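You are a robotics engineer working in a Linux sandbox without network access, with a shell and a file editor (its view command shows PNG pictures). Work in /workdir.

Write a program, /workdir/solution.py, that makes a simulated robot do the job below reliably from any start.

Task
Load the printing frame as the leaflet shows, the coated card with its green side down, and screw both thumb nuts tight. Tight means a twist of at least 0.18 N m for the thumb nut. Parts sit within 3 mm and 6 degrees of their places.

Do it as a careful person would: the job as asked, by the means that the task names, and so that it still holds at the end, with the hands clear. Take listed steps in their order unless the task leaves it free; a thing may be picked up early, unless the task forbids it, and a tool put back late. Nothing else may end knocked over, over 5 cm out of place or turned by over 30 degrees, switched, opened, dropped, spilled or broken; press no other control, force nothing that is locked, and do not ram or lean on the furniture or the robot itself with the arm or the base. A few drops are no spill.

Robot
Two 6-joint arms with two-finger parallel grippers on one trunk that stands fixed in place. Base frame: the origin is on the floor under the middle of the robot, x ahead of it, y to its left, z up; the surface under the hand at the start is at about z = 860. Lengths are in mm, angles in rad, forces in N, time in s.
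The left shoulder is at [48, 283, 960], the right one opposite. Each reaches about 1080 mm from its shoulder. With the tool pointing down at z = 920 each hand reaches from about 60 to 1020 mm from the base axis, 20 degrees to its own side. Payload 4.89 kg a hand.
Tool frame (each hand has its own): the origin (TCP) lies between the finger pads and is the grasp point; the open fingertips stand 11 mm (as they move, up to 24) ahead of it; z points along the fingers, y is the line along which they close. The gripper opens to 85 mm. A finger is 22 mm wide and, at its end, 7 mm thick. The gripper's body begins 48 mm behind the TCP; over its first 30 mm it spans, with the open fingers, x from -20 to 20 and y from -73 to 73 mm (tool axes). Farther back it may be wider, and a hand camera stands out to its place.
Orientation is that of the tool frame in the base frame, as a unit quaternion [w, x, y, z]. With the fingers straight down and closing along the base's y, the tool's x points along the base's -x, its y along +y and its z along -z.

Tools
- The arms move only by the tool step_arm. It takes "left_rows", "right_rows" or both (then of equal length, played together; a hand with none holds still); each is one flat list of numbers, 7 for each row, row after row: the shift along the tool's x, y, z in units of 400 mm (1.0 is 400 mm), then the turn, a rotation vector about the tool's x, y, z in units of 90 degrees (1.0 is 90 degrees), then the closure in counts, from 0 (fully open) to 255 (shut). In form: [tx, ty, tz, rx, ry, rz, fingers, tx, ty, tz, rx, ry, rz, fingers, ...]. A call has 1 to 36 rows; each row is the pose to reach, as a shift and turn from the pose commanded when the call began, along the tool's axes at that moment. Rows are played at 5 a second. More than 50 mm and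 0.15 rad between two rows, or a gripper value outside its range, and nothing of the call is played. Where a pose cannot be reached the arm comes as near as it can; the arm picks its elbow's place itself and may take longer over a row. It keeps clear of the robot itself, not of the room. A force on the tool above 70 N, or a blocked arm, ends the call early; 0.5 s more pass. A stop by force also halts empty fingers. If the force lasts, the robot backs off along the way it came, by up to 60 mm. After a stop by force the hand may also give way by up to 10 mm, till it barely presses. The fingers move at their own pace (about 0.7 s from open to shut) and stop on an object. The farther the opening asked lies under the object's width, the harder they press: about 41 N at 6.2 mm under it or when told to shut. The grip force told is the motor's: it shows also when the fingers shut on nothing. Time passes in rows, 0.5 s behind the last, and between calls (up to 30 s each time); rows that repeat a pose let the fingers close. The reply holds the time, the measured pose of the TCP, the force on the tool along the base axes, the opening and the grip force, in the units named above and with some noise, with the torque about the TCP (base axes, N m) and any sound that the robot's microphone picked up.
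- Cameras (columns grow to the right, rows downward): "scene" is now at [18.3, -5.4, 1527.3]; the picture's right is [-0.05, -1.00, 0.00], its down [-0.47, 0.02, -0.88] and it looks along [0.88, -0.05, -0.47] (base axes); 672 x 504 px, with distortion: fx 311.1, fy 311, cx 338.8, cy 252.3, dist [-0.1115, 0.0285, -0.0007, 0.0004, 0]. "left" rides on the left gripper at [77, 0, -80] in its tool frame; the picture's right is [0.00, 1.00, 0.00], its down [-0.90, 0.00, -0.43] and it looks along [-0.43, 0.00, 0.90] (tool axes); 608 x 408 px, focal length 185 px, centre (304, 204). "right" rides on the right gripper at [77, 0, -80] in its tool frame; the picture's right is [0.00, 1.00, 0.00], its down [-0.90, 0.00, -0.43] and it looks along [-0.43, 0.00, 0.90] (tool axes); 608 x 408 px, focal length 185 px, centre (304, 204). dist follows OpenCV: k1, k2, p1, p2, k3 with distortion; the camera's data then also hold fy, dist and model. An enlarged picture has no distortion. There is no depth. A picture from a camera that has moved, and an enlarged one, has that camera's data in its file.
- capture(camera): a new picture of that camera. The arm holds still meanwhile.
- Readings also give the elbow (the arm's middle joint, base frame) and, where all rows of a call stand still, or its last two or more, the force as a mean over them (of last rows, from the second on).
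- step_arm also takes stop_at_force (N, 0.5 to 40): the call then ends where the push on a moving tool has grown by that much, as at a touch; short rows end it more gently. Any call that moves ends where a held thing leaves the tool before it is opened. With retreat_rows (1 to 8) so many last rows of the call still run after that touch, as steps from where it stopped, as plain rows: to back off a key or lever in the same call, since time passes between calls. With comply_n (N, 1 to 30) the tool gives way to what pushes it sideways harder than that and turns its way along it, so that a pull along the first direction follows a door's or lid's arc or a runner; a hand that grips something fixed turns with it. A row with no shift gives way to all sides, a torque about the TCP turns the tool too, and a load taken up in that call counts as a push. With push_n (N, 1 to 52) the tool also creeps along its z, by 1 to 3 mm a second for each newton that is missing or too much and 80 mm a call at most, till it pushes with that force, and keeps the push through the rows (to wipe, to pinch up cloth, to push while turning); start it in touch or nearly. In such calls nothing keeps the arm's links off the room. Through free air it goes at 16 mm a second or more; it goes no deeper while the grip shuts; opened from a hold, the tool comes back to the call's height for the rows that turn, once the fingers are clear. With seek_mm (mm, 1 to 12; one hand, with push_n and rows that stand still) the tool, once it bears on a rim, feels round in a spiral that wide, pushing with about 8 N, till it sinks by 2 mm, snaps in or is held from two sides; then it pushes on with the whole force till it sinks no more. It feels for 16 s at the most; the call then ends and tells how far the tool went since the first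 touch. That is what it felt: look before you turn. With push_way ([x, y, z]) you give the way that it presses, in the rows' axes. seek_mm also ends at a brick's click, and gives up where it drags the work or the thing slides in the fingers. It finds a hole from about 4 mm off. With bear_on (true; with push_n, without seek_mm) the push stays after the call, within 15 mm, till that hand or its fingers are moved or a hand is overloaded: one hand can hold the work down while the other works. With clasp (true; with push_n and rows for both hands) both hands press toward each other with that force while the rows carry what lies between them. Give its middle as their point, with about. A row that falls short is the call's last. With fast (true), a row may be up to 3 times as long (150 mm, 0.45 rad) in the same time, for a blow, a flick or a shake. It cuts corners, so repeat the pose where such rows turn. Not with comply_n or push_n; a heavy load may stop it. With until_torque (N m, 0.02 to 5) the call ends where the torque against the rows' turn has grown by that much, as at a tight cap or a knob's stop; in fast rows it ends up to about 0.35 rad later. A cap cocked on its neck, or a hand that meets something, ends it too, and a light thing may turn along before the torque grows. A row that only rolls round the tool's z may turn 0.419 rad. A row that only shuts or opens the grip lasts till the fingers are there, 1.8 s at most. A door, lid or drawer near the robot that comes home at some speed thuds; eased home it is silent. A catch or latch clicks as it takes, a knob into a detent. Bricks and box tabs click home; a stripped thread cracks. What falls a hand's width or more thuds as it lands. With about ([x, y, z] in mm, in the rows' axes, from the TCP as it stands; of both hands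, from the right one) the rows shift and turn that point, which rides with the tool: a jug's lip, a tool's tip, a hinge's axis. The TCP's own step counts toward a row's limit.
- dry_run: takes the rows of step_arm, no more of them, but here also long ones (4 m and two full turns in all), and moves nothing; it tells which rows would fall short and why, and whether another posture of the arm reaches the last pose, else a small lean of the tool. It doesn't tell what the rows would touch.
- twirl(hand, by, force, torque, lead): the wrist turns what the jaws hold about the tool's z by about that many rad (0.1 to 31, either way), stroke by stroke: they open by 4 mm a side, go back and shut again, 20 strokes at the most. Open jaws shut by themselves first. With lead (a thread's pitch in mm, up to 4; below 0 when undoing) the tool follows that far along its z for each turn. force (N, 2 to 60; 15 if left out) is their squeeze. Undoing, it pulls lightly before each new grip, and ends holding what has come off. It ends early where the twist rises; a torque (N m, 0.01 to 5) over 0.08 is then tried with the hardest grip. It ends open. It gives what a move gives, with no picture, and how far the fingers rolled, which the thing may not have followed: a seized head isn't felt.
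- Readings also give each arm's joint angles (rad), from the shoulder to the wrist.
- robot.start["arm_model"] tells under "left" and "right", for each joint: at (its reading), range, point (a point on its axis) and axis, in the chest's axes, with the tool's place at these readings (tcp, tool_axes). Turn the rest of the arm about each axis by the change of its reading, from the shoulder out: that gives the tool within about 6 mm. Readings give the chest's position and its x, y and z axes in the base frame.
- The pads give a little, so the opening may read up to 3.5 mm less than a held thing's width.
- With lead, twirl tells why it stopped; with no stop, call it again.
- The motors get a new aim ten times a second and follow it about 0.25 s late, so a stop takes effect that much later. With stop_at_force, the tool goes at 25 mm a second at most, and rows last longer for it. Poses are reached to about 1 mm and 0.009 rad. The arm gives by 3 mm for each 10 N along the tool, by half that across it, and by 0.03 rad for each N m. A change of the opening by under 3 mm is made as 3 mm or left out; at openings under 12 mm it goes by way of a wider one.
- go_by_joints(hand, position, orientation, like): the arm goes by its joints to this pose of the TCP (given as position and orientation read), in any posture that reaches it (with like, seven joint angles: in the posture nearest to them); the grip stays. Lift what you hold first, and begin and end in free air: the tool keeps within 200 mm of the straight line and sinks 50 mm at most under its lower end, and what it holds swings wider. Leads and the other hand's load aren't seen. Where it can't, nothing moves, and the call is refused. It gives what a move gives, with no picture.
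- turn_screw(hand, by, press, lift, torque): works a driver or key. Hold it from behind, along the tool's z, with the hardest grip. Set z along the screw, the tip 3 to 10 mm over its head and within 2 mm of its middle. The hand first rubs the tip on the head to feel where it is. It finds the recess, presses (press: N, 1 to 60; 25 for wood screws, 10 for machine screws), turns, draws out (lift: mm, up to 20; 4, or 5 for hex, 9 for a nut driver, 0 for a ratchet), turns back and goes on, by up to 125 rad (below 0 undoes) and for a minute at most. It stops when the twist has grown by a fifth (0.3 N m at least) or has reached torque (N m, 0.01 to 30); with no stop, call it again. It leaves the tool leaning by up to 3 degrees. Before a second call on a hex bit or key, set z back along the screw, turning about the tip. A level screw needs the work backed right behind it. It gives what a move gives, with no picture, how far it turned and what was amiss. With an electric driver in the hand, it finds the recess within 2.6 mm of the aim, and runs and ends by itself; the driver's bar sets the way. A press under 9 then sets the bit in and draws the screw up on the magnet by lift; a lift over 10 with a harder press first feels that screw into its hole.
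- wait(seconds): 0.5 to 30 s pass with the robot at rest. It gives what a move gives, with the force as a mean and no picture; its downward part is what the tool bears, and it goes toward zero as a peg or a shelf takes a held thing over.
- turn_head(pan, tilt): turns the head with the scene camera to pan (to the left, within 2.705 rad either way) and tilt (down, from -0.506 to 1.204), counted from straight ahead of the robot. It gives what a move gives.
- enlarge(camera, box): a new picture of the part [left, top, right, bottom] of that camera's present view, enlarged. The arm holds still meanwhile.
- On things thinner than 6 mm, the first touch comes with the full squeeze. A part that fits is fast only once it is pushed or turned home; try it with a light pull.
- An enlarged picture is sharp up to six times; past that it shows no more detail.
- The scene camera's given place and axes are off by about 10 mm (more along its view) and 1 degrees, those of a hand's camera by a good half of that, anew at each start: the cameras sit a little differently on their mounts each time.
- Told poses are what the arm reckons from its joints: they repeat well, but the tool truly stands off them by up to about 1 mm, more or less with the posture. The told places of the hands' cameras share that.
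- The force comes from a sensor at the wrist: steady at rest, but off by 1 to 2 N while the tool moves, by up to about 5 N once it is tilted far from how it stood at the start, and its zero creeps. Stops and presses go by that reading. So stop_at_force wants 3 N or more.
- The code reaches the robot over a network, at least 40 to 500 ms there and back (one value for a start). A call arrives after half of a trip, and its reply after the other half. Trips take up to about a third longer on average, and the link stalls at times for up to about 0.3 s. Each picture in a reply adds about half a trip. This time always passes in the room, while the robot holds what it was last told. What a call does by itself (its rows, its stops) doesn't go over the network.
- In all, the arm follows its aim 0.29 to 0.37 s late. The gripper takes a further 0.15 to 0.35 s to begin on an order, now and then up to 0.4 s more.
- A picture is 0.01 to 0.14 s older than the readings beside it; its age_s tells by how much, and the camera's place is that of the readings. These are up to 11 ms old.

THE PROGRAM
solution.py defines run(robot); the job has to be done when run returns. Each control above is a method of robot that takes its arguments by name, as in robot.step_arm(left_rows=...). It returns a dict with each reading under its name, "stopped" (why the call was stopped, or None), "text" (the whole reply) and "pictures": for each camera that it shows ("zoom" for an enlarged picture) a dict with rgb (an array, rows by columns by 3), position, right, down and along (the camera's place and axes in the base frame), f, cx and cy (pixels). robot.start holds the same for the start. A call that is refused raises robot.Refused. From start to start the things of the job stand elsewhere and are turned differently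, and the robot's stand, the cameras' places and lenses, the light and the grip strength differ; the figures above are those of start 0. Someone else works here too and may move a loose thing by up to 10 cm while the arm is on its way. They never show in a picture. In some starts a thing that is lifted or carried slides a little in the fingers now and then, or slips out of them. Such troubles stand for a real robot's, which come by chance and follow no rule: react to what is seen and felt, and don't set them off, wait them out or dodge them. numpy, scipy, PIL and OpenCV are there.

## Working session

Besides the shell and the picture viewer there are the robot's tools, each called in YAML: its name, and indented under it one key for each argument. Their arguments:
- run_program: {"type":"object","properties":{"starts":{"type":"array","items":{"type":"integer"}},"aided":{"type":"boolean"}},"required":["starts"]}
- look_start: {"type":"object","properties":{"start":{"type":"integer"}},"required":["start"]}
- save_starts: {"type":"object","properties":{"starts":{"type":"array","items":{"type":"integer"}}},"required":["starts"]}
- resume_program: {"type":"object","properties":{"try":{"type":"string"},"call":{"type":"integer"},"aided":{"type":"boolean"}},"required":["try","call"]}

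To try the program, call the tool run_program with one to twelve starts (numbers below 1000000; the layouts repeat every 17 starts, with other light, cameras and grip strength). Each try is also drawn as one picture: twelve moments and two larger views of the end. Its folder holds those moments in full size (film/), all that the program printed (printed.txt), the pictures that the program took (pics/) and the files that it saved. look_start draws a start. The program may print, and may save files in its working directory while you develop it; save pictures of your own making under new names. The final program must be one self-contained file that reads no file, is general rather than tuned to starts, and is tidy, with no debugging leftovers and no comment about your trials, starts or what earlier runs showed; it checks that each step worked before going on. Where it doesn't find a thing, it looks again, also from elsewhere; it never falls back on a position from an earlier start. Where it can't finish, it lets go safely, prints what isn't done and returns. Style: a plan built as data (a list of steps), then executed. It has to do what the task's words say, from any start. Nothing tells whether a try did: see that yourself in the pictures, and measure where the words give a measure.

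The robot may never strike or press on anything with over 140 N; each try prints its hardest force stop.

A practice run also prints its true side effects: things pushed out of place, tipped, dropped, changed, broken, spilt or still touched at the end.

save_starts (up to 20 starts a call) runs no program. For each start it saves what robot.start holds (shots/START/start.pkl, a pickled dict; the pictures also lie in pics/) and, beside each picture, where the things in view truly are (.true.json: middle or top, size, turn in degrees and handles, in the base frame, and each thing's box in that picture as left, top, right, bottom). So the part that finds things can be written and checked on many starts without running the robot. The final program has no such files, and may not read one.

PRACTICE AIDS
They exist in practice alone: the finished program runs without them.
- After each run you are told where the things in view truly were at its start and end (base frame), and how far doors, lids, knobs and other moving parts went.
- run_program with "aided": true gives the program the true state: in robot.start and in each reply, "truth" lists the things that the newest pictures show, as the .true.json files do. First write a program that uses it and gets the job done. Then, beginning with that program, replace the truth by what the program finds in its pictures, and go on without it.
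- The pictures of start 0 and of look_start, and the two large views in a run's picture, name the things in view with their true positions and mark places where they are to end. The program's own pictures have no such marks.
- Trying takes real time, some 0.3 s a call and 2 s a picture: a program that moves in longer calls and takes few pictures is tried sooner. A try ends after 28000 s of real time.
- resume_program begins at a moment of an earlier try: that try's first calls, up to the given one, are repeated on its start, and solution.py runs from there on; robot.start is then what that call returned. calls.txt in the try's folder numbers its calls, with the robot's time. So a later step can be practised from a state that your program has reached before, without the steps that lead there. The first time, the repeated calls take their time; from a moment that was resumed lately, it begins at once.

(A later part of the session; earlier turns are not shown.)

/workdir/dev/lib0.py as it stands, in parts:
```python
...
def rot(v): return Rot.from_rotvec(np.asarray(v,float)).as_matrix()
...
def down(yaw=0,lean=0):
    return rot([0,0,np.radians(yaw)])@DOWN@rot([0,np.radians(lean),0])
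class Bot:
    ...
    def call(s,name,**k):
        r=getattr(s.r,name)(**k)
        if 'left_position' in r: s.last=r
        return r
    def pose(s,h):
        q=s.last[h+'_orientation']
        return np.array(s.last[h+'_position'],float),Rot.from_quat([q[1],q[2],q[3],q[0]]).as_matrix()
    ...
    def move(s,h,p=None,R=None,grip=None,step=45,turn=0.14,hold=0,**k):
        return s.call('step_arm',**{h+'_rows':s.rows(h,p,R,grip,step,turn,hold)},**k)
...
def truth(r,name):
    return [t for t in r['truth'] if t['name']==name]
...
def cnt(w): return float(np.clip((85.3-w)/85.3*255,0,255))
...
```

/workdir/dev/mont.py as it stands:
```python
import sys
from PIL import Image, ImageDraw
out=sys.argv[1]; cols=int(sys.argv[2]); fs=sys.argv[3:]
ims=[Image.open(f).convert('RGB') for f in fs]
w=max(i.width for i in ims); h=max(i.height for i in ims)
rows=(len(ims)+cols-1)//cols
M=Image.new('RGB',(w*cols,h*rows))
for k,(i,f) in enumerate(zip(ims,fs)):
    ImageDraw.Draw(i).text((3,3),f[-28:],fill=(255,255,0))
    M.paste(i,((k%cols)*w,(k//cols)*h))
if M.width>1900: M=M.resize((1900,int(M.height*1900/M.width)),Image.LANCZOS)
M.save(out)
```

resume_program:
  try: "runs/010_start4"
  call: 186
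  aided: true

```text
start 4: the program ran to its end; ended at 634 s after 120 calls; force stops 0; side effects: none; picture: runs/011_start4/film.png
truly, at the start (base frame, mm): glass pane middle [835.0, 275.0, 879.0], turned -90.0 degrees; fern negative middle [730.0, 160.0, 879.0], turned -90.0 degrees; coated card middle [730.0, 275.0, 879.0], turned -90.0 degrees; felt pad middle [730.0, -235.0, 879.0], turned -90.0 degrees; pressure back middle [730.0, -115.0, 881.0], turned -90.0 degrees; pressure bar middle [840.0, -140.0, 880.0], turned -90.0 degrees; thumb nut middle [898.0, -193.0, 875.0], turned 3.0 degrees; thumb nut middle [695.0, -30.0, 875.0], turned 2.0 degrees; printing frame parts board middle [780.0, 20.0, 869.0], turned -90.0 degrees; yellow t-shirt middle [742.0, 470.0, 892.0], its own corners (two of the hem, then the upper outer ends) [[686.0, 432.0, 861.0], [726.0, 453.0, 861.0], [822.0, 422.0, 865.0], [703.0, 561.0, 861.0]], the middle of its top edge [818.0, 517.0, 869.0], 23% lying open; printing frame middle [825.0, 30.0, 887.0], turned -90.0 degrees
truly, at the end (base frame, mm): glass pane middle [825.0, 31.0, 873.0], turned -90.0 degrees; fern negative middle [825.0, 31.0, 876.0], turned -92.0 degrees; pressure back middle [826.0, 31.0, 885.0], turned -91.0 degrees; pressure bar middle [826.0, 29.0, 892.0], turned -90.0 degrees; thumb nut middle [898.0, -193.0, 875.0], turned 3.0 degrees; thumb nut middle [824.0, -26.0, 899.0], turned 106.0 degrees; printing frame middle [825.0, 30.0, 887.0], turned -91.0 degrees; printing frame parts board middle [780.0, 20.0, 869.0], turned -90.0 degrees; printing frame leaflet middle [1061.0, 31.0, 993.0], turned -85.0 degrees; painting bench top left drawer middle [777.0, 180.0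, 730.0], slid to 0.0 (shut 0.0, open 601.0); rinsing jar middle [990.0, -270.0, 910.0], turned 90.0 degrees; painting bench top right drawer middle [777.0, -280.0, 730.0], slid to 0.0 (shut 0.0, open 601.0); yellow t-shirt middle [742.0, 470.0, 892.0], its own corners (two of the hem, then the upper outer ends) [[686.0, 432.0, 861.0], [726.0, 453.0, 861.0], [822.0, 422.0, 865.0], [703.0, 561.0, 861.0]], the middle of its top edge [818.0, 517.0, 869.0], 23% lying open; painting bench bottom left drawer middle [777.0, 180.0, 612.0], slid to 0.0 (shut 0.0, open 601.0); paint rag middle [756.0, -408.0, 861.0], its own corners [[836.0, -480.0, 861.0], [828.0, -332.0, 863.0], [681.0, -338.0, 863.0], [689.0, -485.0, 862.0]], 100% lying open; brush pot middle [1140.0, -270.0, 920.0], turned 90.0 degrees
truly, parts that move: painting bench top left drawer slides from 0 (shut) to 601 (open) mm: 0 at the start, 0 to 0 on the way, 0 at the end; painting bench top right drawer slides from 0 (shut) to 601 (open) mm: 0 at the start, 0 to 0 on the way, 0 at the end; painting bench bottom left drawer slides from 0 (shut) to 601 (open) mm: 0 at the start, 0 to 0 on the way, 0 at the end
.11] [0.5, 0.2, 0.2] 25.9 [] [(145.0, [891.0, 906.0])]
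3 -1.302 [0.06, 0.05, 0.12] [0.7, -0.2, 0.2] 25.6 [] [(142.0, [891.0, 906.0])]
4 -1.182 [0.08, -0.01, 0.12] [0.4, -0.2, -0.7] 26.3 [] [(139.0, [891.0, 906.0])]
5 -1.063 [-0.01, 0.0, 0.1] [-0.2, 0.4, 0.1] 26.0 [] [(137.0, [891.0, 906.0])]
6 -0.944 [-0.05, 0.11, 0.12] [1.1, 0.5, 0.3] 25.6 [] [(136.0, [891.0, 906.0])]
8 -0.7 [0.03, 0.1, 0.12] [1.0, -0.1, 0.4] 25.6 [] [(135.0, [891.0, 906.0])]
9 -0.579 [0.0, 0.08, 0.14] [1.0, 0.1, 0.4] 26.1 [] [(131.0, [891.0, 906.0])]
10 -0.461 [0.03, 0.08, 0.13] [0.7, -0.2, 0.1] 25.8 [] [(129.0, [891.0, 906.0])]
11 -0.342 [0.0, 0.02, 0.13] [0.3, 0.0, 0.5] 25.9 [] [(128.0, [891.0, 906.0])]
12 -0.218 [-0.02, 0.0, 0.07] [0.0, 0.0, 0.1] 25.3 [] [(128.0, [891.0, 906.0])]
13 -0.101 [0.04, 0.03, 0.12] [0.5, -0.3, 0.4] 25.8 [] [(128.0, [891.0, 906.0])]
14 0.019 [0.12, -0.03, 0.14] [2.9, -1.5, 0.4] 26.0 [] [(126.0, [891.0, 906.0])]
15 0.14 [-0.01, -0.02, 0.13] [1.4, 0.0, 0.2] 25.8 [] [(124.0, [891.0, 906.0])]
16 0.262 [-0.07, 0.04, 0.13] [0.9, -2.2, 0.5] 25.6 [] [(122.0, [891.0, 906.0])]
17 0.38 [0.04, 0.06, 0.09] [0.3, -0.3, 0.2] 26.4 [] [(122.0, [891.0, 906.0])]
18 0.499 [0.05, 0.06, 0.05] [0.4, -0.2, 0.1] 25.7 [] [(122.0, [891.0, 906.0])]
19 0.618 [0.03, 0.03, 0.14] [0.1, -0.2, 0.1] 26.4 [] [(121.0, [891.0, 906.0])]
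20 0.74 [-0.04, -0.02, 0.13] [-0.2, 0.3, -0.1] 25.9 [] [(118.0, [891.0, 906.0])]
21 0.859 [0.05, 0.02, 0.15] [0.1, -0.3, 0.3] 25.7 [] [(117.0, [891.0, 906.0])]
22 0.977 [0.01, 0.06, 0.08] [0.1, 0.1, 0.1] 26.2 [] [(117.0, [891.0, 906.0])]
24 1.22 [0.06, 0.0, 0.14] [-0.3, -0.6, 0.2] 26.2 [] [(116.0, [891.0, 906.0])]
25 1.333 [0.07, -0.04, 0.14] [-0.6, -0.9, 0.2] 25.6 [] [(114.0, [891.0, 906.0])]
26 1.457 [-0.01, 0.06, 0.15] [0.2, 0.0, 0.2] 26.0 [] [(113.0, [891.0, 906.0])]
27 1.581 [0.0, 0.06, 0.05] [0.5, 0.0, 0.2] 26.1 [] [(113.0, [891.0, 906.0])]
28 1.702 [0.07, 0.05, 0.06] [0.2, -0.4, 0.6] 26.2 [] [(113.0, [891.0, 906.0])]
29 1.822 [0.03, 0.0, 0.15] [0.2, 0.0, 0.6] 26.0 [] [(112.0, [891.0, 906.0])]
30 1.937 [-0.02, 0.09, 0.17] [0.8, 0.3, 0.0] 25.7 [] [(110.0, [891.0, 906.0])]
31 2.058 [0.03, 0.0, 0.15] [0.3, -0.1, 0.3] 25.7 [] [(109.0, [891.0, 906.0])]
32 2.182 [-0.02, -0.02, 0.1] [3.4, 0.3, -0.4] 26.0 [] [(109.0, [891.0, 906.0])]
33 2.3 [0.04, -0.06, 0.07] [2.7, -0.6, 0.0] 25.6 [] [(109.0, [891.0, 906.0])]
34 2.421 [0.05, 0.07, 0.16] [0.7, -0.3, 0.0] 26.2 [] [(108.0, [891.0, 906.0])]
35 2.538 [0.05, 0.03, 0.15] [0.4, -0.4, -0.2] 25.8 [] [(106.0, [891.0, 906.0])]
```

```bash
cd /workdir; head -32 runs/011_start4/printed.txt | cut -c1-130; tail -1 runs/011_start4/calls.txt; python3 dev/mont.py pics/m.png 2 runs/011_start4/film/11*
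```

```text
shut t 402.8 [824.4, -25.7, 921.6] [0.0, 0.866, -0.499, 0.001] F [1.1, 0.1, 0.3] M [0.03, 0.08, -0.02] w 25.5 g 26.0 q [0.319, 1.0
0 -1.656 [0.02, 0.06, 0.01] [0.7, -0.1, 0.1] 26.1 [] [(-120.0, [892.0, 907.0])]
8 -0.691 [-0.03, 0.08, 0.0] [0.7, 0.1, 0.2] 25.8 [] [(-175.0, [892.0, 907.0])]
16 0.267 [0.03, -0.02, 0.01] [3.9, 0.3, 0.5] 25.6 [] [(131.0, [892.0, 907.0])]
24 1.225 [-0.04, 0.05, 0.01] [0.3, -0.2, 0.1] 25.5 [] [(78.0, [892.0, 907.0])]
32 2.187 [-0.01, 0.04, 0.01] [0.2, 0.1, 0.3] 25.9 [] [(25.0, [893.0, 908.0])]
shut t 483.1 [824.5, -26.1, 920.9] [0.001, 0.866, -0.5, -0.002] F [0.6, -0.1, 0.1] M [0.03, 0.09, -0.01] w 26.0 g 25.7 q [0.319, 1
0 -1.663 [-0.04, 0.03, 0.0] [0.5, 0.3, 0.2] 25.2 [] [(-2.0, [892.0, 907.0])]
8 -0.696 [-0.03, 0.08, 0.01] [0.8, 0.1, 0.3] 25.9 [] [(-57.0, [892.0, 907.0])]
16 0.262 [0.03, 0.0, 0.03] [3.3, -2.1, 0.1] 26.0 [] [(-111.0, [891.0, 906.0])]
24 1.222 [0.01, 0.08, 0.03] [0.4, 0.0, 0.1] 25.6 [] [(-158.0, [892.0, 907.0])]
26 1.463 [0.0, 0.05, 0.05] [0.1, -0.3, 0.1] 25.8 [] [(-170.0, [892.0, 907.0])]
27 1.585 [0.04, 0.04, 0.06] [0.0, 0.0, 0.2] 26.0 [] [(-176.0, [892.0, 907.0])]
29 1.82 [0.0, -0.03, 0.07] [-0.3, 0.1, 0.1] 26.4 [] [(172.0, [892.0, 907.0])]
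30 1.941 [-0.02, 0.04, 0.07] [0.0, 0.1, 0.5] 25.8 [] [(165.0, [892.0, 907.0])]
31 2.061 [0.03, 0.02, 0.08] [0.0, 0.1, 0.2] 25.4 [] [(159.0, [892.0, 907.0])]
32 2.18 [0.06, 0.06, 0.09] [0.5, -0.1, 0.1] 26.2 [] [(155.0, [892.0, 907.0])]
33 2.3 [0.04, 0.06, 0.09] [0.4, -0.1, 0.1] 25.7 [] [(151.0, [892.0, 907.0])]
34 2.419 [0.08, 0.0, 0.09] [0.4, -0.6, 0.4] 25.8 [] [(149.0, [891.0, 906.0])]
35 2.536 [-0.02, 0.02, 0.09] [0.4, 0.0, 0.3] 25.7 [] [(147.0, [891.0, 906.0])]
shut t 563.0 [824.6, -25.7, 921.6] [0.0, 0.866, -0.5, -0.001] F [0.1, -0.2, 0.5] M [0.03, 0.01, -0.01] w 26.0 g 26.1 q [0.319, 1.0
0 -1.662 [-0.03, 0.05, 0.1] [0.4, 0.4, -0.1] 26.4 [] [(146.0, [891.0, 906.0])]
2 -1.421 [0.0, 0.05, 0.11] [0.5, 0.2, 0.2] 25.9 [] [(145.0, [891.0, 906.0])]
3 -1.302 [0.06, 0.05, 0.12] [0.7, -0.2, 0.2] 25.6 [] [(142.0, [891.0, 906.0])]
4 -1.182 [0.08, -0.01, 0.12] [0.4, -0.2, -0.7] 26.3 [] [(139.0, [891.0, 906.0])]
5 -1.063 [-0.01, 0.0, 0.1] [-0.2, 0.4, 0.1] 26.0 [] [(137.0, [891.0, 906.0])]
6 -0.944 [-0.05, 0.11, 0.12] [1.1, 0.5, 0.3] 25.6 [] [(136.0, [891.0, 906.0])]
8 -0.7 [0.03, 0.1, 0.12] [1.0, -0.1, 0.4] 25.6 [] [(135.0, [891.0, 906.0])]
9 -0.579 [0.0, 0.08, 0.14] [1.0, 0.1, 0.4] 26.1 [] [(131.0, [891.0, 906.0])]
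10 -0.461 [0.03, 0.08, 0.13] [0.7, -0.2, 0.1] 25.8 [] [(129.0, [891.0, 906.0])]
11 -0.342 [0.0, 0.02, 0.13] [0.3, 0.0, 0.5] 25.9 [] [(128.0, [891.0, 906.0])]
12 -0.218 [-0.02, 0.0, 0.07] [0.0, 0.0, 0.1] 25.3 [] [(128.0, [891.0, 906.0])]
306 633.6 s step_arm
```

```bash
cd /workdir
cat > dev/t7.py <<'E'
def extra(l): return [x for x in l['text'].split('\n') if not x.startswith(('left','right','chest','head','time'))]
def rep(b,tag):
    l=b.last; print(tag,l['right_position'][2],l['right_joint angles'][6],l['right_moment'],l['right_wrist_force'],l['right_width'],l['right_grasp_force'],extra(l),[ (t['yaw'],t['foot_top_z']) for t in truth(l,'thumb nut') if t['centre'][2]>890])
def run(robot):
    b=Bot(robot); h='right'
    b.move(h,[824.6,-26,921.5],down(0))
    b.call('twirl',hand=h,by=2,lead=1.0,torque=0.25); rep(b,'twirl')
    b.call('twirl',hand=h,by=2,lead=1.0,torque=0.25,force=60); rep(b,'twirl60')
    for z,turn in ((921.5,.04),(921.5,.14),(918.5,.04),(918.5,.14),(924,.14)):
      b.move(h,[824.6,-26,z],down(0),grip=cnt(38))
      b.move(h,[824.6,-26,z],down(60))
      b.move(h,grip=255); rep(b,'shut')
      for i in range(2):
        b.move(h,None,b.pose(h)[1]@rot([0,0,0.55]),turn=turn); rep(b,f' {turn}')
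      b.move(h,grip=cnt(38))
E
cat dev/lib0.py dev/t7.py > solution.py
```

```text
(no output)
```

resume_program:
  try: "runs/011_start4"
  call: 306
  aided: true

```text
start 4: the program ran to its end; ended at 722 s after 33 calls; force stops 0; side effects: none; picture: runs/012_start4/film.png
truly, at the start (base frame, mm): glass pane middle [835.0, 275.0, 879.0], turned -90.0 degrees; fern negative middle [730.0, 160.0, 879.0], turned -90.0 degrees; coated card middle [730.0, 275.0, 879.0], turned -90.0 degrees; felt pad middle [730.0, -235.0, 879.0], turned -90.0 degrees; pressure back middle [730.0, -115.0, 881.0], turned -90.0 degrees; pressure bar middle [840.0, -140.0, 880.0], turned -90.0 degrees; thumb nut middle [898.0, -193.0, 875.0], turned 3.0 degrees; thumb nut middle [695.0, -30.0, 875.0], turned 2.0 degrees; printing frame parts board middle [780.0, 20.0, 869.0], turned -90.0 degrees; yellow t-shirt middle [742.0, 470.0, 892.0], its own corners (two of the hem, then the upper outer ends) [[686.0, 432.0, 861.0], [726.0, 453.0, 861.0], [822.0, 422.0, 865.0], [703.0, 561.0, 861.0]], the middle of its top edge [818.0, 517.0, 869.0], 23% lying open; printing frame middle [825.0, 30.0, 887.0], turned -90.0 degrees
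truly, at the end (base frame, mm): fern negative middle [825.0, 31.0, 876.0], turned -91.0 degrees; coated card middle [824.0, 31.0, 878.0], turned -91.0 degrees; felt pad middle [825.0, 31.0, 881.0], turned -91.0 degrees; pressure back middle [825.0, 32.0, 885.0], turned -91.0 degrees; pressure bar middle [825.0, 30.0, 892.0], turned -90.0 degrees; thumb nut middle [898.0, -193.0, 875.0], turned 3.0 degrees; thumb nut middle [824.0, -26.0, 899.0], turned 97.0 degrees; printing frame middle [825.0, 31.0, 887.0], turned -91.0 degrees; printing frame parts board middle [780.0, 20.0, 869.0], turned -90.0 degrees; printing frame leaflet middle [1061.0, 31.0, 993.0], turned -85.0 degrees; painting bench top left drawer middle [777.0, 180.0, 730.0], slid to 0.0 (shut 0.0, open 601.0); rinsing jar middle [990.0, -270.0, 910.0], turned 90.0 degrees; painting bench top right drawer middle [777.0, -280.0, 730.0], slid to 0.0 (shut 0.0, open 601.0); yellow t-shirt middle [742.0, 470.0, 892.0], its own corners (two of the hem, then the upper outer ends) [[686.0, 432.0, 861.0], [726.0, 453.0, 861.0], [822.0, 422.0, 865.0], [703.0, 561.0, 861.0]], the middle of its top edge [818.0, 517.0, 869.0], 23% lying open; painting bench bottom left drawer middle [777.0, 180.0, 612.0], slid to 0.0 (shut 0.0, open 601.0); paint rag middle [756.0, -408.0, 861.0], its own corners [[836.0, -480.0, 861.0], [828.0, -332.0, 863.0], [681.0, -338.0, 863.0], [689.0, -485.0, 862.0]], 100% lying open
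truly, parts that move: painting bench top left drawer slides from 0 (shut) to 601 (open) mm: 0 at the start, 0 to 0 on the way, 0 at the end; painting bench top right drawer slides from 0 (shut) to 601 (open) mm: 0 at the start, 0 to 0 on the way, 0 at the end; painting bench bottom left drawer slides from 0 (shut) to 601 (open) mm: 0 at the start, 0 to 0 on the way, 0 at the end; painting bench bottom right drawer slides from 0 (shut) to 601 (open) mm: 0 at the start, 0 to 0 on the way, 0 at the end; ultrasonic run key slides from 0 (shut) to 4 (open) mm: -0 at the start, -0 to -0 on the way, -0 at the end
twirl 921.3 0.353 [-0.02, 0.05, -0.02] [0.3, 0.2, -0.2] 38.5 0.0 ['fingers rolled: 0.0', 'strokes: 2', 'stopped: the twist at the wrist rose to the torque asked for'] [(106.0, [891.0, 906.0])]
twirl60 921.2 0.398 [-0.02, 0.08, -0.01] [0.6, 0.4, 0.1] 38.7 0.1 ['fingers rolled: 0.0', 'strokes: 2', 'stopped: the twist at the wrist rose to the torque asked for'] [(106.0, [891.0, 906.0])]
shut 921.7 -0.73 [0.03, 0.02, -0.01] [1.3, -0.6, 0.1] 25.2 25.7 [] [(106.0, [891.0, 906.0])]
 0.04 921.6 -0.188 [0.02, 0.08, 0.17] [1.0, -0.5, 0.0] 25.2 25.8 [] [(104.0, [891.0, 906.0])]
 0.04 921.5 0.365 [0.01, 0.05, 0.17] [0.6, -3.2, 0.0] 25.2 26.2 [] [(103.0, [891.0, 906.0])]
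shut 921.8 -0.731 [-0.01, -0.02, -0.01] [2.2, -1.2, 1.0] 25.2 25.6 [] [(103.0, [891.0, 906.0])]
 0.14 921.8 -0.185 [0.02, 0.0, 0.06] [3.4, -0.1, 0.1] 25.2 25.2 [] [(102.0, [891.0, 906.0])]
 0.14 921.7 0.368 [-0.04, 0.05, 0.13] [1.2, -2.9, 0.1] 25.2 25.2 [] [(101.0, [891.0, 906.0])]
shut 918.3 -0.733 [-0.03, 0.08, 0.01] [2.2, -0.8, 0.3] 25.5 25.9 [] [(102.0, [891.0, 906.0])]
 0.04 917.5 -0.183 [-0.03, -0.02, 0.04] [2.9, -0.9, 0.5] 25.2 26.0 [] [(100.0, [891.0, 906.0])]
 0.04 917.6 0.367 [-0.02, 0.07, 0.06] [0.4, 0.0, 0.3] 25.2 25.8 [] [(99.0, [891.0, 906.0])]
shut 919.0 -0.728 [-0.03, -0.02, -0.01] [1.2, 0.4, -0.2] 25.5 25.6 [] [(99.0, [891.0, 906.0])]
 0.14 919.1 -0.18 [-0.09, -0.03, -0.07] [0.3, 0.1, 0.0] 25.5 25.4 [] [(98.0, [892.0, 908.0])]
 0.14 919.4 0.368 [-0.01, -0.02, 0.03] [-0.3, -0.3, 0.4] 25.5 26.1 [] [(98.0, [893.0, 908.0])]
shut 924.3 -0.73 [0.02, 0.01, -0.02] [0.2, -0.8, 0.0] 25.5 25.3 [] [(98.0, [891.0, 906.0])]
 0.14 924.3 -0.178 [-0.01, -0.02, 0.06] [0.2, -0.6, 0.3] 25.5 25.8 [] [(97.0, [891.0, 906.0])]
 0.14 924.3 0.368 [0.06, 0.01, 0.06] [-0.1, -1.0, 0.9] 25.5 26.0 [] [(97.0, [891.0, 906.0])]
```

```bash
cd /workdir; awk '$2>470 && $2<530' runs/011_start4/calls.txt | head -40 | tr '\n' ';'; cat > dev/t7.py <<'E'
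def rep(b,tag):
    l=b.last; print(tag,l['right_joint angles'][6],l['right_moment'][2],l['right_width'],l['right_grasp_force'],bool(l['stopped']),[ (t['yaw'],t['foot_top_z'][0]) for t in truth(l,'thumb nut') if t['centre'][2]>890])
def run(robot):
    b=Bot(robot); h='right'
    for T in (.05,.08,.11,.14,.17,.2,.23,.26,.29,.32,.35,.4,.45,.5):
      b.move(h,grip=cnt(38))
      b.move(h,[824.6,-26,921.5],down(45))
      b.move(h,grip=255)
      r=b.move(h,None,b.pose(h)[1]@rot([0,0,1.8]),turn=.051,until_torque=T); rep(b,f'T={T}')
    print(r['text'].split('\n')[0])
    b.move(h,grip=cnt(38))
E
cat dev/lib0.py dev/t7.py > solution.py
```

```text
225 471.1 s step_arm;226 473.5 s step_arm;227 477.5 s step_arm;228 481.5 s step_arm;229 483.1 s step_arm;230 485.1 s step_arm;231 486.9 s step_arm;232 488.8 s step_arm;233 490.6 s step_arm;234 492.4 s step_arm;235 494.2 s step_arm;236 496.1 s step_arm;237 497.9 s step_arm;238 500.0 s step_arm;239 502.0 s step_arm;240 503.8 s step_arm;241 505.6 s step_arm;242 507.4 s step_arm;243 509.6 s step_arm;244 511.4 s step_arm;245 513.2 s step_arm;246 515.0 s step_arm;247 516.8 s step_arm;248 518.6 s step_arm;249 520.6 s step_arm;250 522.4 s step_arm;251 524.2 s step_arm;252 526.0 s step_arm;253 528.8 s step_arm;
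```

resume_program:
  try: "runs/011_start4"
  call: 246
  aided: true

```text
start 4: the program ran to its end; ended at 662 s after 57 calls; force stops 0; side effects: none; picture: runs/013_start4/film.png
truly, at the start (base frame, mm): glass pane middle [835.0, 275.0, 879.0], turned -90.0 degrees; fern negative middle [730.0, 160.0, 879.0], turned -90.0 degrees; coated card middle [730.0, 275.0, 879.0], turned -90.0 degrees; felt pad middle [730.0, -235.0, 879.0], turned -90.0 degrees; pressure back middle [730.0, -115.0, 881.0], turned -90.0 degrees; pressure bar middle [840.0, -140.0, 880.0], turned -90.0 degrees; thumb nut middle [898.0, -193.0, 875.0], turned 3.0 degrees; thumb nut middle [695.0, -30.0, 875.0], turned 2.0 degrees; printing frame parts board middle [780.0, 20.0, 869.0], turned -90.0 degrees; yellow t-shirt middle [742.0, 470.0, 892.0], its own corners (two of the hem, then the upper outer ends) [[686.0, 432.0, 861.0], [726.0, 453.0, 861.0], [822.0, 422.0, 865.0], [703.0, 561.0, 861.0]], the middle of its top edge [818.0, 517.0, 869.0], 23% lying open; printing frame middle [825.0, 30.0, 887.0], turned -90.0 degrees
truly, at the end (base frame, mm): coated card middle [824.0, 31.0, 878.0], turned -91.0 degrees; felt pad middle [825.0, 31.0, 881.0], turned -91.0 degrees; pressure back middle [826.0, 31.0, 885.0], turned -91.0 degrees; pressure bar middle [825.0, 30.0, 892.0], turned -91.0 degrees; thumb nut middle [898.0, -193.0, 875.0], turned 3.0 degrees; thumb nut middle [824.0, -26.0, 899.0], turned 94.0 degrees; printing frame middle [825.0, 31.0, 887.0], turned -91.0 degrees; printing frame parts board middle [780.0, 20.0, 869.0], turned -90.0 degrees; printing frame leaflet middle [1061.0, 31.0, 993.0], turned -85.0 degrees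; painting bench top left drawer middle [777.0, 180.0, 730.0], slid to 0.0 (shut 0.0, open 601.0); rinsing jar middle [990.0, -270.0, 910.0], turned 90.0 degrees; painting bench top right drawer middle [777.0, -280.0, 730.0], slid to 0.0 (shut 0.0, open 601.0); yellow t-shirt middle [742.0, 470.0, 892.0], its own corners (two of the hem, then the upper outer ends) [[686.0, 432.0, 861.0], [726.0, 453.0, 861.0], [822.0, 422.0, 865.0], [703.0, 561.0, 861.0]], the middle of its top edge [818.0, 517.0, 869.0], 23% lying open; painting bench bottom left drawer middle [777.0, 180.0, 612.0], slid to 0.0 (shut 0.0, open 601.0); paint rag middle [756.0, -408.0, 861.0], its own corners [[836.0, -480.0, 861.0], [828.0, -332.0, 863.0], [681.0, -338.0, 863.0], [689.0, -485.0, 862.0]], 100% lying open; brush pot middle [1140.0, -270.0, 920.0], turned 90.0 degrees
truly, parts that move: painting bench top left drawer slides from 0 (shut) to 601 (open) mm: 0 at the start, 0 to 0 on the way, 0 at the end; painting bench top right drawer slides from 0 (shut) to 601 (open) mm: 0 at the start, 0 to 0 on the way, 0 at the end; painting bench bottom left drawer slides from 0 (shut) to 601 (open) mm: 0 at the start, 0 to 0 on the way, 0 at the end; painting bench bottom right drawer slides from 0 (shut) to 601 (open) mm: 0 at the start, 0 to 0 on the way, 0 at the end; ultrasonic run key slides from 0 (shut) to 4 (open) mm: -0 at the start, -0 to -0 on the way, -0 at the end
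T=0.05 -0.447 -0.05 26.0 25.6 True [(-112.0, 891.0)]
T=0.08 -0.12 -0.06 25.5 25.5 True [(-131.0, 891.0)]
T=0.11 -0.344 -0.04 26.0 25.4 True [(-138.0, 891.0)]
T=0.14 -0.059 -0.11 26.0 25.3 True [(-161.0, 891.0)]
T=0.17 -0.187 -0.12 25.2 25.0 True [(-166.0, 891.0)]
T=0.2 0.058 -0.1 25.2 26.0 True [(-179.0, 891.0)]
T=0.23 0.161 -0.06 25.2 25.6 True [(176.0, 891.0)]
T=0.26 -0.206 -0.09 25.2 26.0 True [(167.0, 891.0)]
T=0.29 -0.01 -0.07 25.2 26.1 True [(156.0, 891.0)]
T=0.32 0.3 -0.04 25.5 25.7 True [(141.0, 891.0)]
T=0.35 1.325 0.19 25.5 26.0 False [(116.0, 891.0)]
T=0.4 1.325 0.12 25.2 25.8 False [(106.0, 891.0)]
T=0.45 1.328 0.1 25.5 25.4 False [(99.0, 891.0)]
T=0.5 1.323 0.15 26.0 26.1 False [(94.0, 891.0)]
time: 660.3
```

```bash
cd /workdir; df -h . | tail -1
cat > dev/p1_base.py <<'E'
"""Load the printing frame and screw its two thumb nuts tight.

Lengths are in mm and angles in degrees unless a name says otherwise.  A pose is a 4 x 4 matrix.
A flat part has x across it, y along it and z out of its upper face; a nut has z out of its head.
"""
from dataclasses import dataclass
from itertools import product

import cv2
import numpy as np
from scipy import ndimage
from scipy.optimize import least_squares
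from scipy.spatial.transform import Rotation

X, Y, Z = np.eye(3)


class Trouble(Exception):
    """A step did not work out."""


# ---------------------------------------------------------------- geometry

def unit(v):
    return np.asarray(v, float) / np.linalg.norm(v, axis=-1, keepdims=True)


def pose(position=(0, 0, 0), axes=np.eye(3)):
    result = np.eye(4)
    result[:3, :3], result[:3, 3] = axes, position
    return result


def shift(x=0.0, y=0.0, z=0.0):
    return pose((x, y, z))


def spin(rotation_vector):
    return pose(axes=cv2.Rodrigues(np.array(rotation_vector, float))[0])


def turn(axis, degrees):
    return spin(np.asarray(axis) * np.radians(degrees))


def inverse(a):
    return pose(-a[:3, :3].T @ a[:3, 3], a[:3, :3].T)


def apply(a, points):
    return np.asarray(points, float) @ a[:3, :3].T + a[:3, 3]


def rotation_vector(a):
    return Rotation.from_matrix(a[:3, :3]).as_rotvec()


def nudged(a, change):
    """The pose a, shifted by change[:3] and turned by change[3:] (rad) in its own axes."""
    return a @ pose(change[:3]) @ spin(change[3:])


def gap(a, b):
    """Distance and angle between two poses."""
    between = inverse(a) @ b
    return np.linalg.norm(between[:3, 3]), np.degrees(np.linalg.norm(rotation_vector(between)))


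def angle(u, v):
    return np.degrees(np.arccos(np.clip(unit(u) @ unit(v), -1, 1)))


def yaw_of(a):
    return np.degrees(np.arctan2(-a[0, 1], a[1, 1]))


def upright(position, axis):
    """The pose at a position whose z is swung the shortest way onto an axis."""
    side = np.cross(Z, axis)
    swing = turn(unit(side) if np.linalg.norm(side) > 1e-9 else X, angle(Z, axis))
    return pose(position) @ swing


def pointing_down(yaw, lean=0.0):
    """Tool axes.  A positive lean swings the fingers toward the camera's side, raising the camera."""
    return turn(Z, yaw) @ turn(Y, 180 + lean)
E
cat > dev/p2_arm.py <<'E'


# ---------------------------------------------------------------- arms

UPPER_ARM, FOREARM, WRIST_LINK, HAND_LENGTH, ARM_OFFSET = 425.0, 392.2, 99.7, 242.1, 133.3
FULL_OPENING = 85.3
SQUEEZE = 3.5


def fingertip_lead(opening):
    """How far the fingertips stand ahead of the tool's origin."""
    return np.sqrt(57.5 ** 2 - (opening / 2 - 5.5) ** 2) - 33.0


def swing_and_roll(tool):
    """Split tool axes into a swing away from straight down and a yaw about the vertical."""
    swing = upright((0, 0, 0), -tool[:3, 2])
    return rotation_vector(swing), yaw_of(inverse(swing) @ tool)


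def poses_between(start, end, extra_roll, step, step_angle):
    (swing0, roll0), (swing1, roll1) = swing_and_roll(start), swing_and_roll(end)
    roll = (roll1 - roll0 + 180) % 360 - 180 + extra_roll
    sweep = np.degrees(np.linalg.norm(swing1 - swing0))
    travel = end[:3, 3] - start[:3, 3]
    sweep = np.hypot(sweep, roll) + 0.4 * min(sweep, abs(roll))
    count = int(np.ceil(max(np.linalg.norm(travel) / step, sweep / step_angle, 1)))
    return [pose(start[:3, 3] + travel * t) @ spin(swing0 + (swing1 - swing0) * t)
            @ pointing_down(roll0 + roll * t) for t in np.arange(1, count + 1) / count]


class Arm:
    """One arm with its gripper: reach, paths and readings."""

    def __init__(self, robot, name, readings):
        self.robot, self.name, self.readings = robot, name, readings
        self.side = 1 if name == "left" else -1
        self.shoulder = np.add(robot.start["arm_model"][name]["point"][0], readings["chest position"])
        self.opening = FULL_OPENING

    @property
    def tool(self):
        w, x, y, z = self.readings[f"{self.name}_orientation"]
        return pose(self.readings[f"{self.name}_position"], Rotation.from_quat([x, y, z, w]).as_matrix())

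    @property
    def width(self):
        return self.readings[f"{self.name}_width"]

    @property
    def force(self):
        return np.array(self.readings[f"{self.name}_wrist_force"])

    def holds(self, width):
        return abs(self.width - width) < 2.5 and self.readings[f"{self.name}_grasp_force"] > 3

    def heading(self, point):
        """The direction from the shoulder to a point."""
        dx, dy = (np.asarray(point) - self.shoulder)[:2]
        return np.degrees(np.arctan2(dy, dx))

    def posture(self, tool):
        """Reach to spare (mm), the wrist's bend and its roll at a tool pose."""
        wrist = tool[:3, 3] - HAND_LENGTH * tool[:3, 2] - self.shoulder
        radius = max(np.hypot(wrist[0], wrist[1]), ARM_OFFSET)
        pan = np.arctan2(wrist[1], wrist[0]) + self.side * np.arcsin(ARM_OFFSET / radius)
        inward = self.side * np.array([np.sin(pan), -np.cos(pan), 0.0])
        link = self.side * unit(np.cross(inward, tool[:3, 2]))
        stretch = np.linalg.norm(wrist - WRIST_LINK * link - ARM_OFFSET * inward)
        roll = np.degrees(np.arctan2(link @ tool[:3, 1], -link @ tool[:3, 0]))
        return min(UPPER_ARM + FOREARM - stretch, stretch - 200), angle(inward, tool[:3, 2]), roll

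    def reaches(self, *tools, spare=10.0):
        return all(reach > spare and 20 < bend < 155 and abs(roll) < 163
                   for reach, bend, roll in map(self.posture, tools))

    def path(self, start, end, step, step_angle):
        """Poses along a straight line, rolling whichever way the wrist allows."""
        for extra_roll in (0, -360, 360):
            poses = poses_between(start, end, extra_roll, step, step_angle)
            reach, bend, roll = np.array([self.posture(p) for p in [start] + poses]).T
            if reach[1:].min() > 1 and bend.min() > 10 and np.abs(roll[1:]).max() < 171 \
                    and np.abs(np.diff(roll)).max() < 45:
                return poses
        raise Trouble(f"the {self.name} arm has no way to {end[:3, 3].round()}")

    def play(self, rows, **options):
        """Play (pose, opening) rows.  Returns why the arm stopped early, or None."""
        origin = self.tool
        while rows:
            numbers = []
            for tool, opening in rows[:36]:
                change = inverse(origin) @ tool
                swing = rotation_vector(change)
                if numbers and np.linalg.norm(swing) > 2.8:
                    break
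                closure = np.clip(255 * (1 - opening / FULL_OPENING), 0, 255)
                numbers += [*(change[:3, 3] / 400), *(swing / (np.pi / 2)), closure]
            origin, self.opening = rows[len(numbers) // 7 - 1]
            rows = rows[len(numbers) // 7:]
            reply = self.robot.step_arm(**{f"{self.name}_rows": [float(n) for n in numbers]}, **options)
            self.readings.update(reply)
            if reply["stopped"]:
                return reply["stopped"]
        return None

    def move(self, *targets, step=40.0, step_angle=8.0, opening=None, **options):
        """Go through the targets in straight lines.  Returns why the arm stopped early, or None."""
        poses = [self.tool]
        for target in targets:
            poses += self.path(poses[-1], target, step, step_angle)
        opening = self.opening if opening is None else opening
        return self.play([(p, opening) for p in poses[1:] + poses[-1:]], **options)

    def go(self, *targets, within=3.0, **options):
        """Move through free air and make sure of arriving."""
        stopped = self.move(*targets, **options)
        for _ in range(3):
            distance, degrees = gap(self.tool, targets[-1])
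            if stopped or distance > 12 or (distance < within and degrees < 1.0):
                break
            stopped = self.move(targets[-1])
        if stopped or gap(self.tool, targets[-1])[0] > 3 + within:
            raise Trouble(f"the {self.name} hand did not arrive: {stopped}")

    def feel(self, target, force=4.0, step=2.0):
        """Creep toward a target.  Returns whether something was touched on the way."""
        return self.move(target, step=step, step_angle=2.0, stop_at_force=force) is not None

    def travel(self, target, height, **options):
        """Rise to a height, cross over and come down onto the target."""
        def raised(tool):
            lift = max(height - tool[2, 3], 0)
            back = -unit((tool[:3, 3] - self.shoulder) * (1, 1, 0))
            for retreat in range(0, 200, 10):
                if self.reaches(pose(lift * Z + retreat * back) @ tool, spare=4):
                    return pose(lift * Z + retreat * back) @ tool
            return shift(z=lift) @ tool
        self.go(raised(self.tool), raised(target), target, **options)

    def fingers(self, opening):
        self.play([(self.tool, opening)])

    def park(self):
        self.travel(shift(430, 390 * self.side, 1120) @ pointing_down(0), 1000, opening=FULL_OPENING, within=10)
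E
cat > dev/collect.py <<'E'

import pickle
LOG=[]
def shot(robot,arm,tag,pts,zoom=True):
    cam=arm if isinstance(arm,str) else arm.name
    p=robot.capture(camera=cam)['pictures'][cam] if cam=='scene' else None
    if p is None:
        C=arm.tool@arm.mount; f,cx,cy,W,H=184.7,304,204,608,408
    else:
        C=pose(p['position'],np.array([p['right'],p['down'],p['along']]).T); f,cx,cy,W,H=p['f'],p['cx'],p['cy'],672,504
    q=apply(inverse(C),pts); uv=q[:,:2]/q[:,2:]*f+[cx,cy]
    lo,hi=uv.min(0),uv.max(0); c=(lo+hi)/2; hw=max((hi[0]-lo[0])/2,(hi[1]-lo[1])/2*W/H,W/14); hw=min(hw,W/2); h=np.array([hw,hw*H/W])
    c=np.clip(c,h,[W,H]-h)
    r=robot.enlarge(camera=cam,box=[int(round(x)) for x in (*(c-h),*(c+h))])
    p=dict(r['pictures']['zoom']); p['rgb']=cv2.imencode('.png',p['rgb'])[1]
    LOG.append(dict(tag=tag,cam=cam,pic=p,truth=r.get('truth'),tool=None if cam=='scene' else arm.tool,width=None if cam=='scene' else arm.width))
    watch(r,tag)
    return r
KNOWN={}
def watch(r,tag):
    nuts=[]
    for t in r.get('truth') or []:
        if t['name']=='thumb nut': nuts.append(t)
        elif 'size' in t or 'frame' in t['name']:
            o=KNOWN.get(t['name'])
            if o and t['name'] not in tag and np.linalg.norm(np.subtract(o['centre'],t['centre']))>3: print('MOVED',tag,t['name'],o['centre'],t['centre'],t.get('yaw'),t.get('tilt'))
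            KNOWN[t['name']]=t
    for t in nuts:
        L=KNOWN.setdefault('nuts',[])
        if not any(np.linalg.norm(np.subtract(o['centre'],t['centre']))<3 for o in L):
            if len(L)>=2: print('NUTMOVED',tag,t['centre'],t['yaw'],t['tilt'])
            L.append(t)
def tp(name):
    t=KNOWN[name]; return pose(t['centre'])@turn(Z,(t['yaw']+180)%180-90)
def cube(T,hx,hy,hz=8): return apply(T,list(product((-hx,hx),(-hy,hy),(-hz,hz))))
def grasp(sign,lean,w,t,off=0):
    return shift(0,off,-t/2-1-0.04*abs(lean))@pointing_down(90*sign,lean)@shift(z=-fingertip_lead(w))
def run(robot):
    try: work(robot)
    except Trouble as e: print('TROUBLE',e)
    finally: pickle.dump(LOG,open('log.pkl','wb'))
def work(robot):
    rd=dict(robot.start); L,R=Arm(robot,'left',rd),Arm(robot,'right',rd)
    for a in (L,R):
        p=robot.start['pictures'][a.name]; a.mount=inverse(a.tool)@pose(p['position'],np.array([p['right'],p['down'],p['along']]).T)
        a.park()
    robot.turn_head(pan=0,tilt=0.66)
    shot(robot,'scene','scene all',cube(shift(780,0,870),220,520))
    shot(robot,'scene','scene l',cube(shift(800,220,870),170,260))
    shot(robot,'scene','scene r',cube(shift(800,-220,870),170,260))
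    for a,name in ((L,'coated card'),(R,'felt pad')):
        a.travel(shift(760,170*a.side,1060)@pointing_down(0,-15),1000)
        shot(robot,a,'survey',cube(shift(800,170*a.side,870),150,260))
        for yaw,lean in ((-90,15),(0,-25),(0,15),(90,15)):
            P=tp(name)
            T=pose(P[:3,3])@shift(z=70)@pointing_down(yaw,lean)
            while not a.reaches(T): T=shift(-10)@T
            a.go(T); shot(robot,a,'cal '+name,cube(P,42,56))
        if a is R:
            for n in KNOWN['nuts'][:2]:
                P=pose(n['centre'])
                for yaw,lean in ((0,-12),(-90,15)):
                    T=P@shift(-10,0,70)@pointing_down(yaw+a.heading(n['centre'])*(yaw==0),lean)
                    while not a.reaches(T): T=shift(-10,-4)@T
                    a.go(T); shot(robot,a,'nutlook',cube(P,30,30))
        a.park()
    for name,a,w,l,t,seat in (('glass pane',L,56,84,3,873.5),('fern negative',L,56,84,2,876),('coated card',L,56,84,3,878.5),('felt pad',R,56,84,3,881.5),('pressure back',R,56,84,6,886),('pressure bar',R,20,134,4,891)):
      for attempt in range(2):
        F=tp('printing frame'); F[2,3]=886
        def leanfor(a,lo=0): return next(x for x in range(lo,45,3) if a.reaches(shift(z=38)@F@grasp(a.side,x,w,t)))
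        card=name=='coated card'
        if card: a=L
        G=grasp(-1,25,w,t,-28) if card else grasp(a.side,leanfor(a),w,t)
        for k in range(3):
            P=tp(name); T=shift(z=55)@P@G
            while not a.reaches(T): T=shift(-10)@T
            a.travel(T,960,opening=FULL_OPENING)
            shot(robot,a,'look '+name,cube(P,w/2+12,l/2+12))
            if gap(P,tp(name))[0]<3: break
            print('MOVED on the way',name,P[:3,3],KNOWN[name])
        P[2,3]=KNOWN[name]['foot_top_z'][0]+t/2
        a.go(shift(z=14)@P@G,opening=w+12,within=.5); a.feel(P@G,step=4); a.fingers(w-SQUEEZE)
        hold=inverse(a.tool)@P
        shot(robot,a,'grip '+name,cube(P,w/2+12,l/2+12))
        if gap(P,tp(name))[0]>3 or not a.holds(w): print('MISS',name,P[:3,3],KNOWN[name],a.width); a.fingers(w+12); a.go(shift(z=30)@a.tool); continue
        def check(tag,a):
            shot(robot,a,tag+' '+name,cube(a.tool@hold,w/2+20,l/2+24))
            d=np.subtract(KNOWN[name]['centre'],(a.tool@hold)[:3,3])
            if np.linalg.norm(d)>2 or not a.holds(w): print('SLID',tag,name,d.round(1),KNOWN[name],a.width,rd[a.name+'_grasp_force']); return False
            return True
        try:
            a.go(shift(z=38)@a.tool,step=20); check('lift',a)
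            if card:
                H=shift(560,0,1000)@turn(X,-90)
                L.travel(H@inverse(hold),980,step=30); check('ho',L)
                C=L.tool@hold@turn(X,180); G2=grasp(-1,leanfor(R,25),w,t); C=C@turn(Z,180)
                R.travel(shift(y=-55)@C@G2,1000); shot(robot,R,'holook '+name,cube(C,w/2+12,l/2+12))
                R.go(shift(y=-14)@C@G2,opening=w+12,within=.5); R.feel(C@G2,step=4); R.fingers(w-SQUEEZE)
                L.fingers(w+12); L.go(shift(0,50,20)@L.tool); L.park()
                a=R; hold=inverse(R.tool)@C; check('ho2',R)
            a.travel(shift(z=36)@F@inverse(hold),940,step=30)
            check('over',a)
            F=tp('printing frame'); F[2,3]=886
            a.go(shift(z=12 if w>30 else 27)@F@inverse(hold),step=15,within=.4)
            check('near',a)
            hit=a.feel(shift(z=seat-886-1)@F@inverse(hold)); a.move(shift(z=.7)@a.tool); a.fingers(w+8)
            a.go(shift(z=32)@a.tool,step=20); a.fingers(FULL_OPENING)
            shot(robot,a,'placed '+name,cube(F,52,76))
            k=KNOWN[name]
            if abs(k['centre'][2]-seat)>1.2 or k['tilt']%179>1: print('BADPLACE',name,k); return
        except Trouble as e:
            print('T',name,e); shot(robot,a,'lost '+name,cube(a.tool,120,120)); print(KNOWN[name]); a.park(); continue
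        break
    R.park(); print('done',rd['time'])
E
cat dev/p1_base.py dev/p2_arm.py dev/collect.py > solution.py; python3 - <<'E'
exec(open('solution.py').read())
class Fake: pass
for s in (4,):
    d=pickle.load(open(f'shots/{s}/start.pkl','rb')); r=Fake(); r.start=d
    for n in ('left','right'):
        a=Arm(r,n,d); print(a.posture(a.tool),d[n+'_joint angles'],817.2-np.sqrt(425**2+392.2**2+2*425*392.2*np.cos(d[n+'_joint angles'][3])))
        for F in ((875,-20),(875,30),(875,80),(825,30),(825,-70)):
            print(n,F,next((x for x in range(0,45,3) if a.reaches(shift(*F,886+38)@grasp(a.side,x,56,3))),None))
C=shift(560,0,1000)@turn(X,-90); print((C@grasp(-1,25,56,3,-28)).round(2),pointing_down(-90,-65).round(2)); print((C@turn(X,180)@turn(Z,180)@grasp(-1,25,56,3)).round(2),pointing_down(90,-65).round(2))
E
```

```text
/dev/vda        252G  1.5G   80G   2% /
(np.float64(259.0525814695834), np.float64(90.0), np.float64(-9.54448257940216)) [0.166, -0.003, 0.0, 1.641, 1.635, 1.571, 0.166] 259.47133728461495
left (875, -20) 18
left (875, 30) 9
left (875, 80) 0
left (825, 30) 0
left (825, -70) 9
(np.float64(187.35781386315216), np.float64(90.0), np.float64(13.460803234634334)) [0.232, 0.07, 0.0, 1.384, 1.454, 1.571, 0.234] 187.6314019809621
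right (875, -20) 12
right (875, 30) 21
right (875, 80) 30
right (825, 30) 3
right (825, -70) 0
[[-0.00000e+00  1.00000e+00 -0.00000e+00  5.60000e+02]
 [ 4.20000e-01  0.00000e+00 -9.10000e-01  1.45500e+01]
 [-9.10000e-01 -0.00000e+00 -4.20000e-01  1.03642e+03]
 [ 0.00000e+00  0.00000e+00  0.00000e+00  1.00000e+00]] [[-0.    1.    0.    0.  ]
 [ 0.42  0.   -0.91  0.  ]
 [-0.91  0.   -0.42  0.  ]
 [ 0.    0.    0.    1.  ]]
[[-0.00000e+00 -1.00000e+00 -0.00000e+00  5.60000e+02]
 [-4.20000e-01  0.00000e+00  9.10000e-01 -1.45500e+01]
 [-9.10000e-01  0.00000e+00 -4.20000e-01  1.00842e+03]
 [ 0.00000e+00  0.00000e+00  0.00000e+00  1.00000e+00]] [[-0.   -1.    0.    0.  ]
 [-0.42  0.    0.91  0.  ]
 [-0.91  0.   -0.42  0.  ]
 [ 0.    0.    0.    1.  ]]
```

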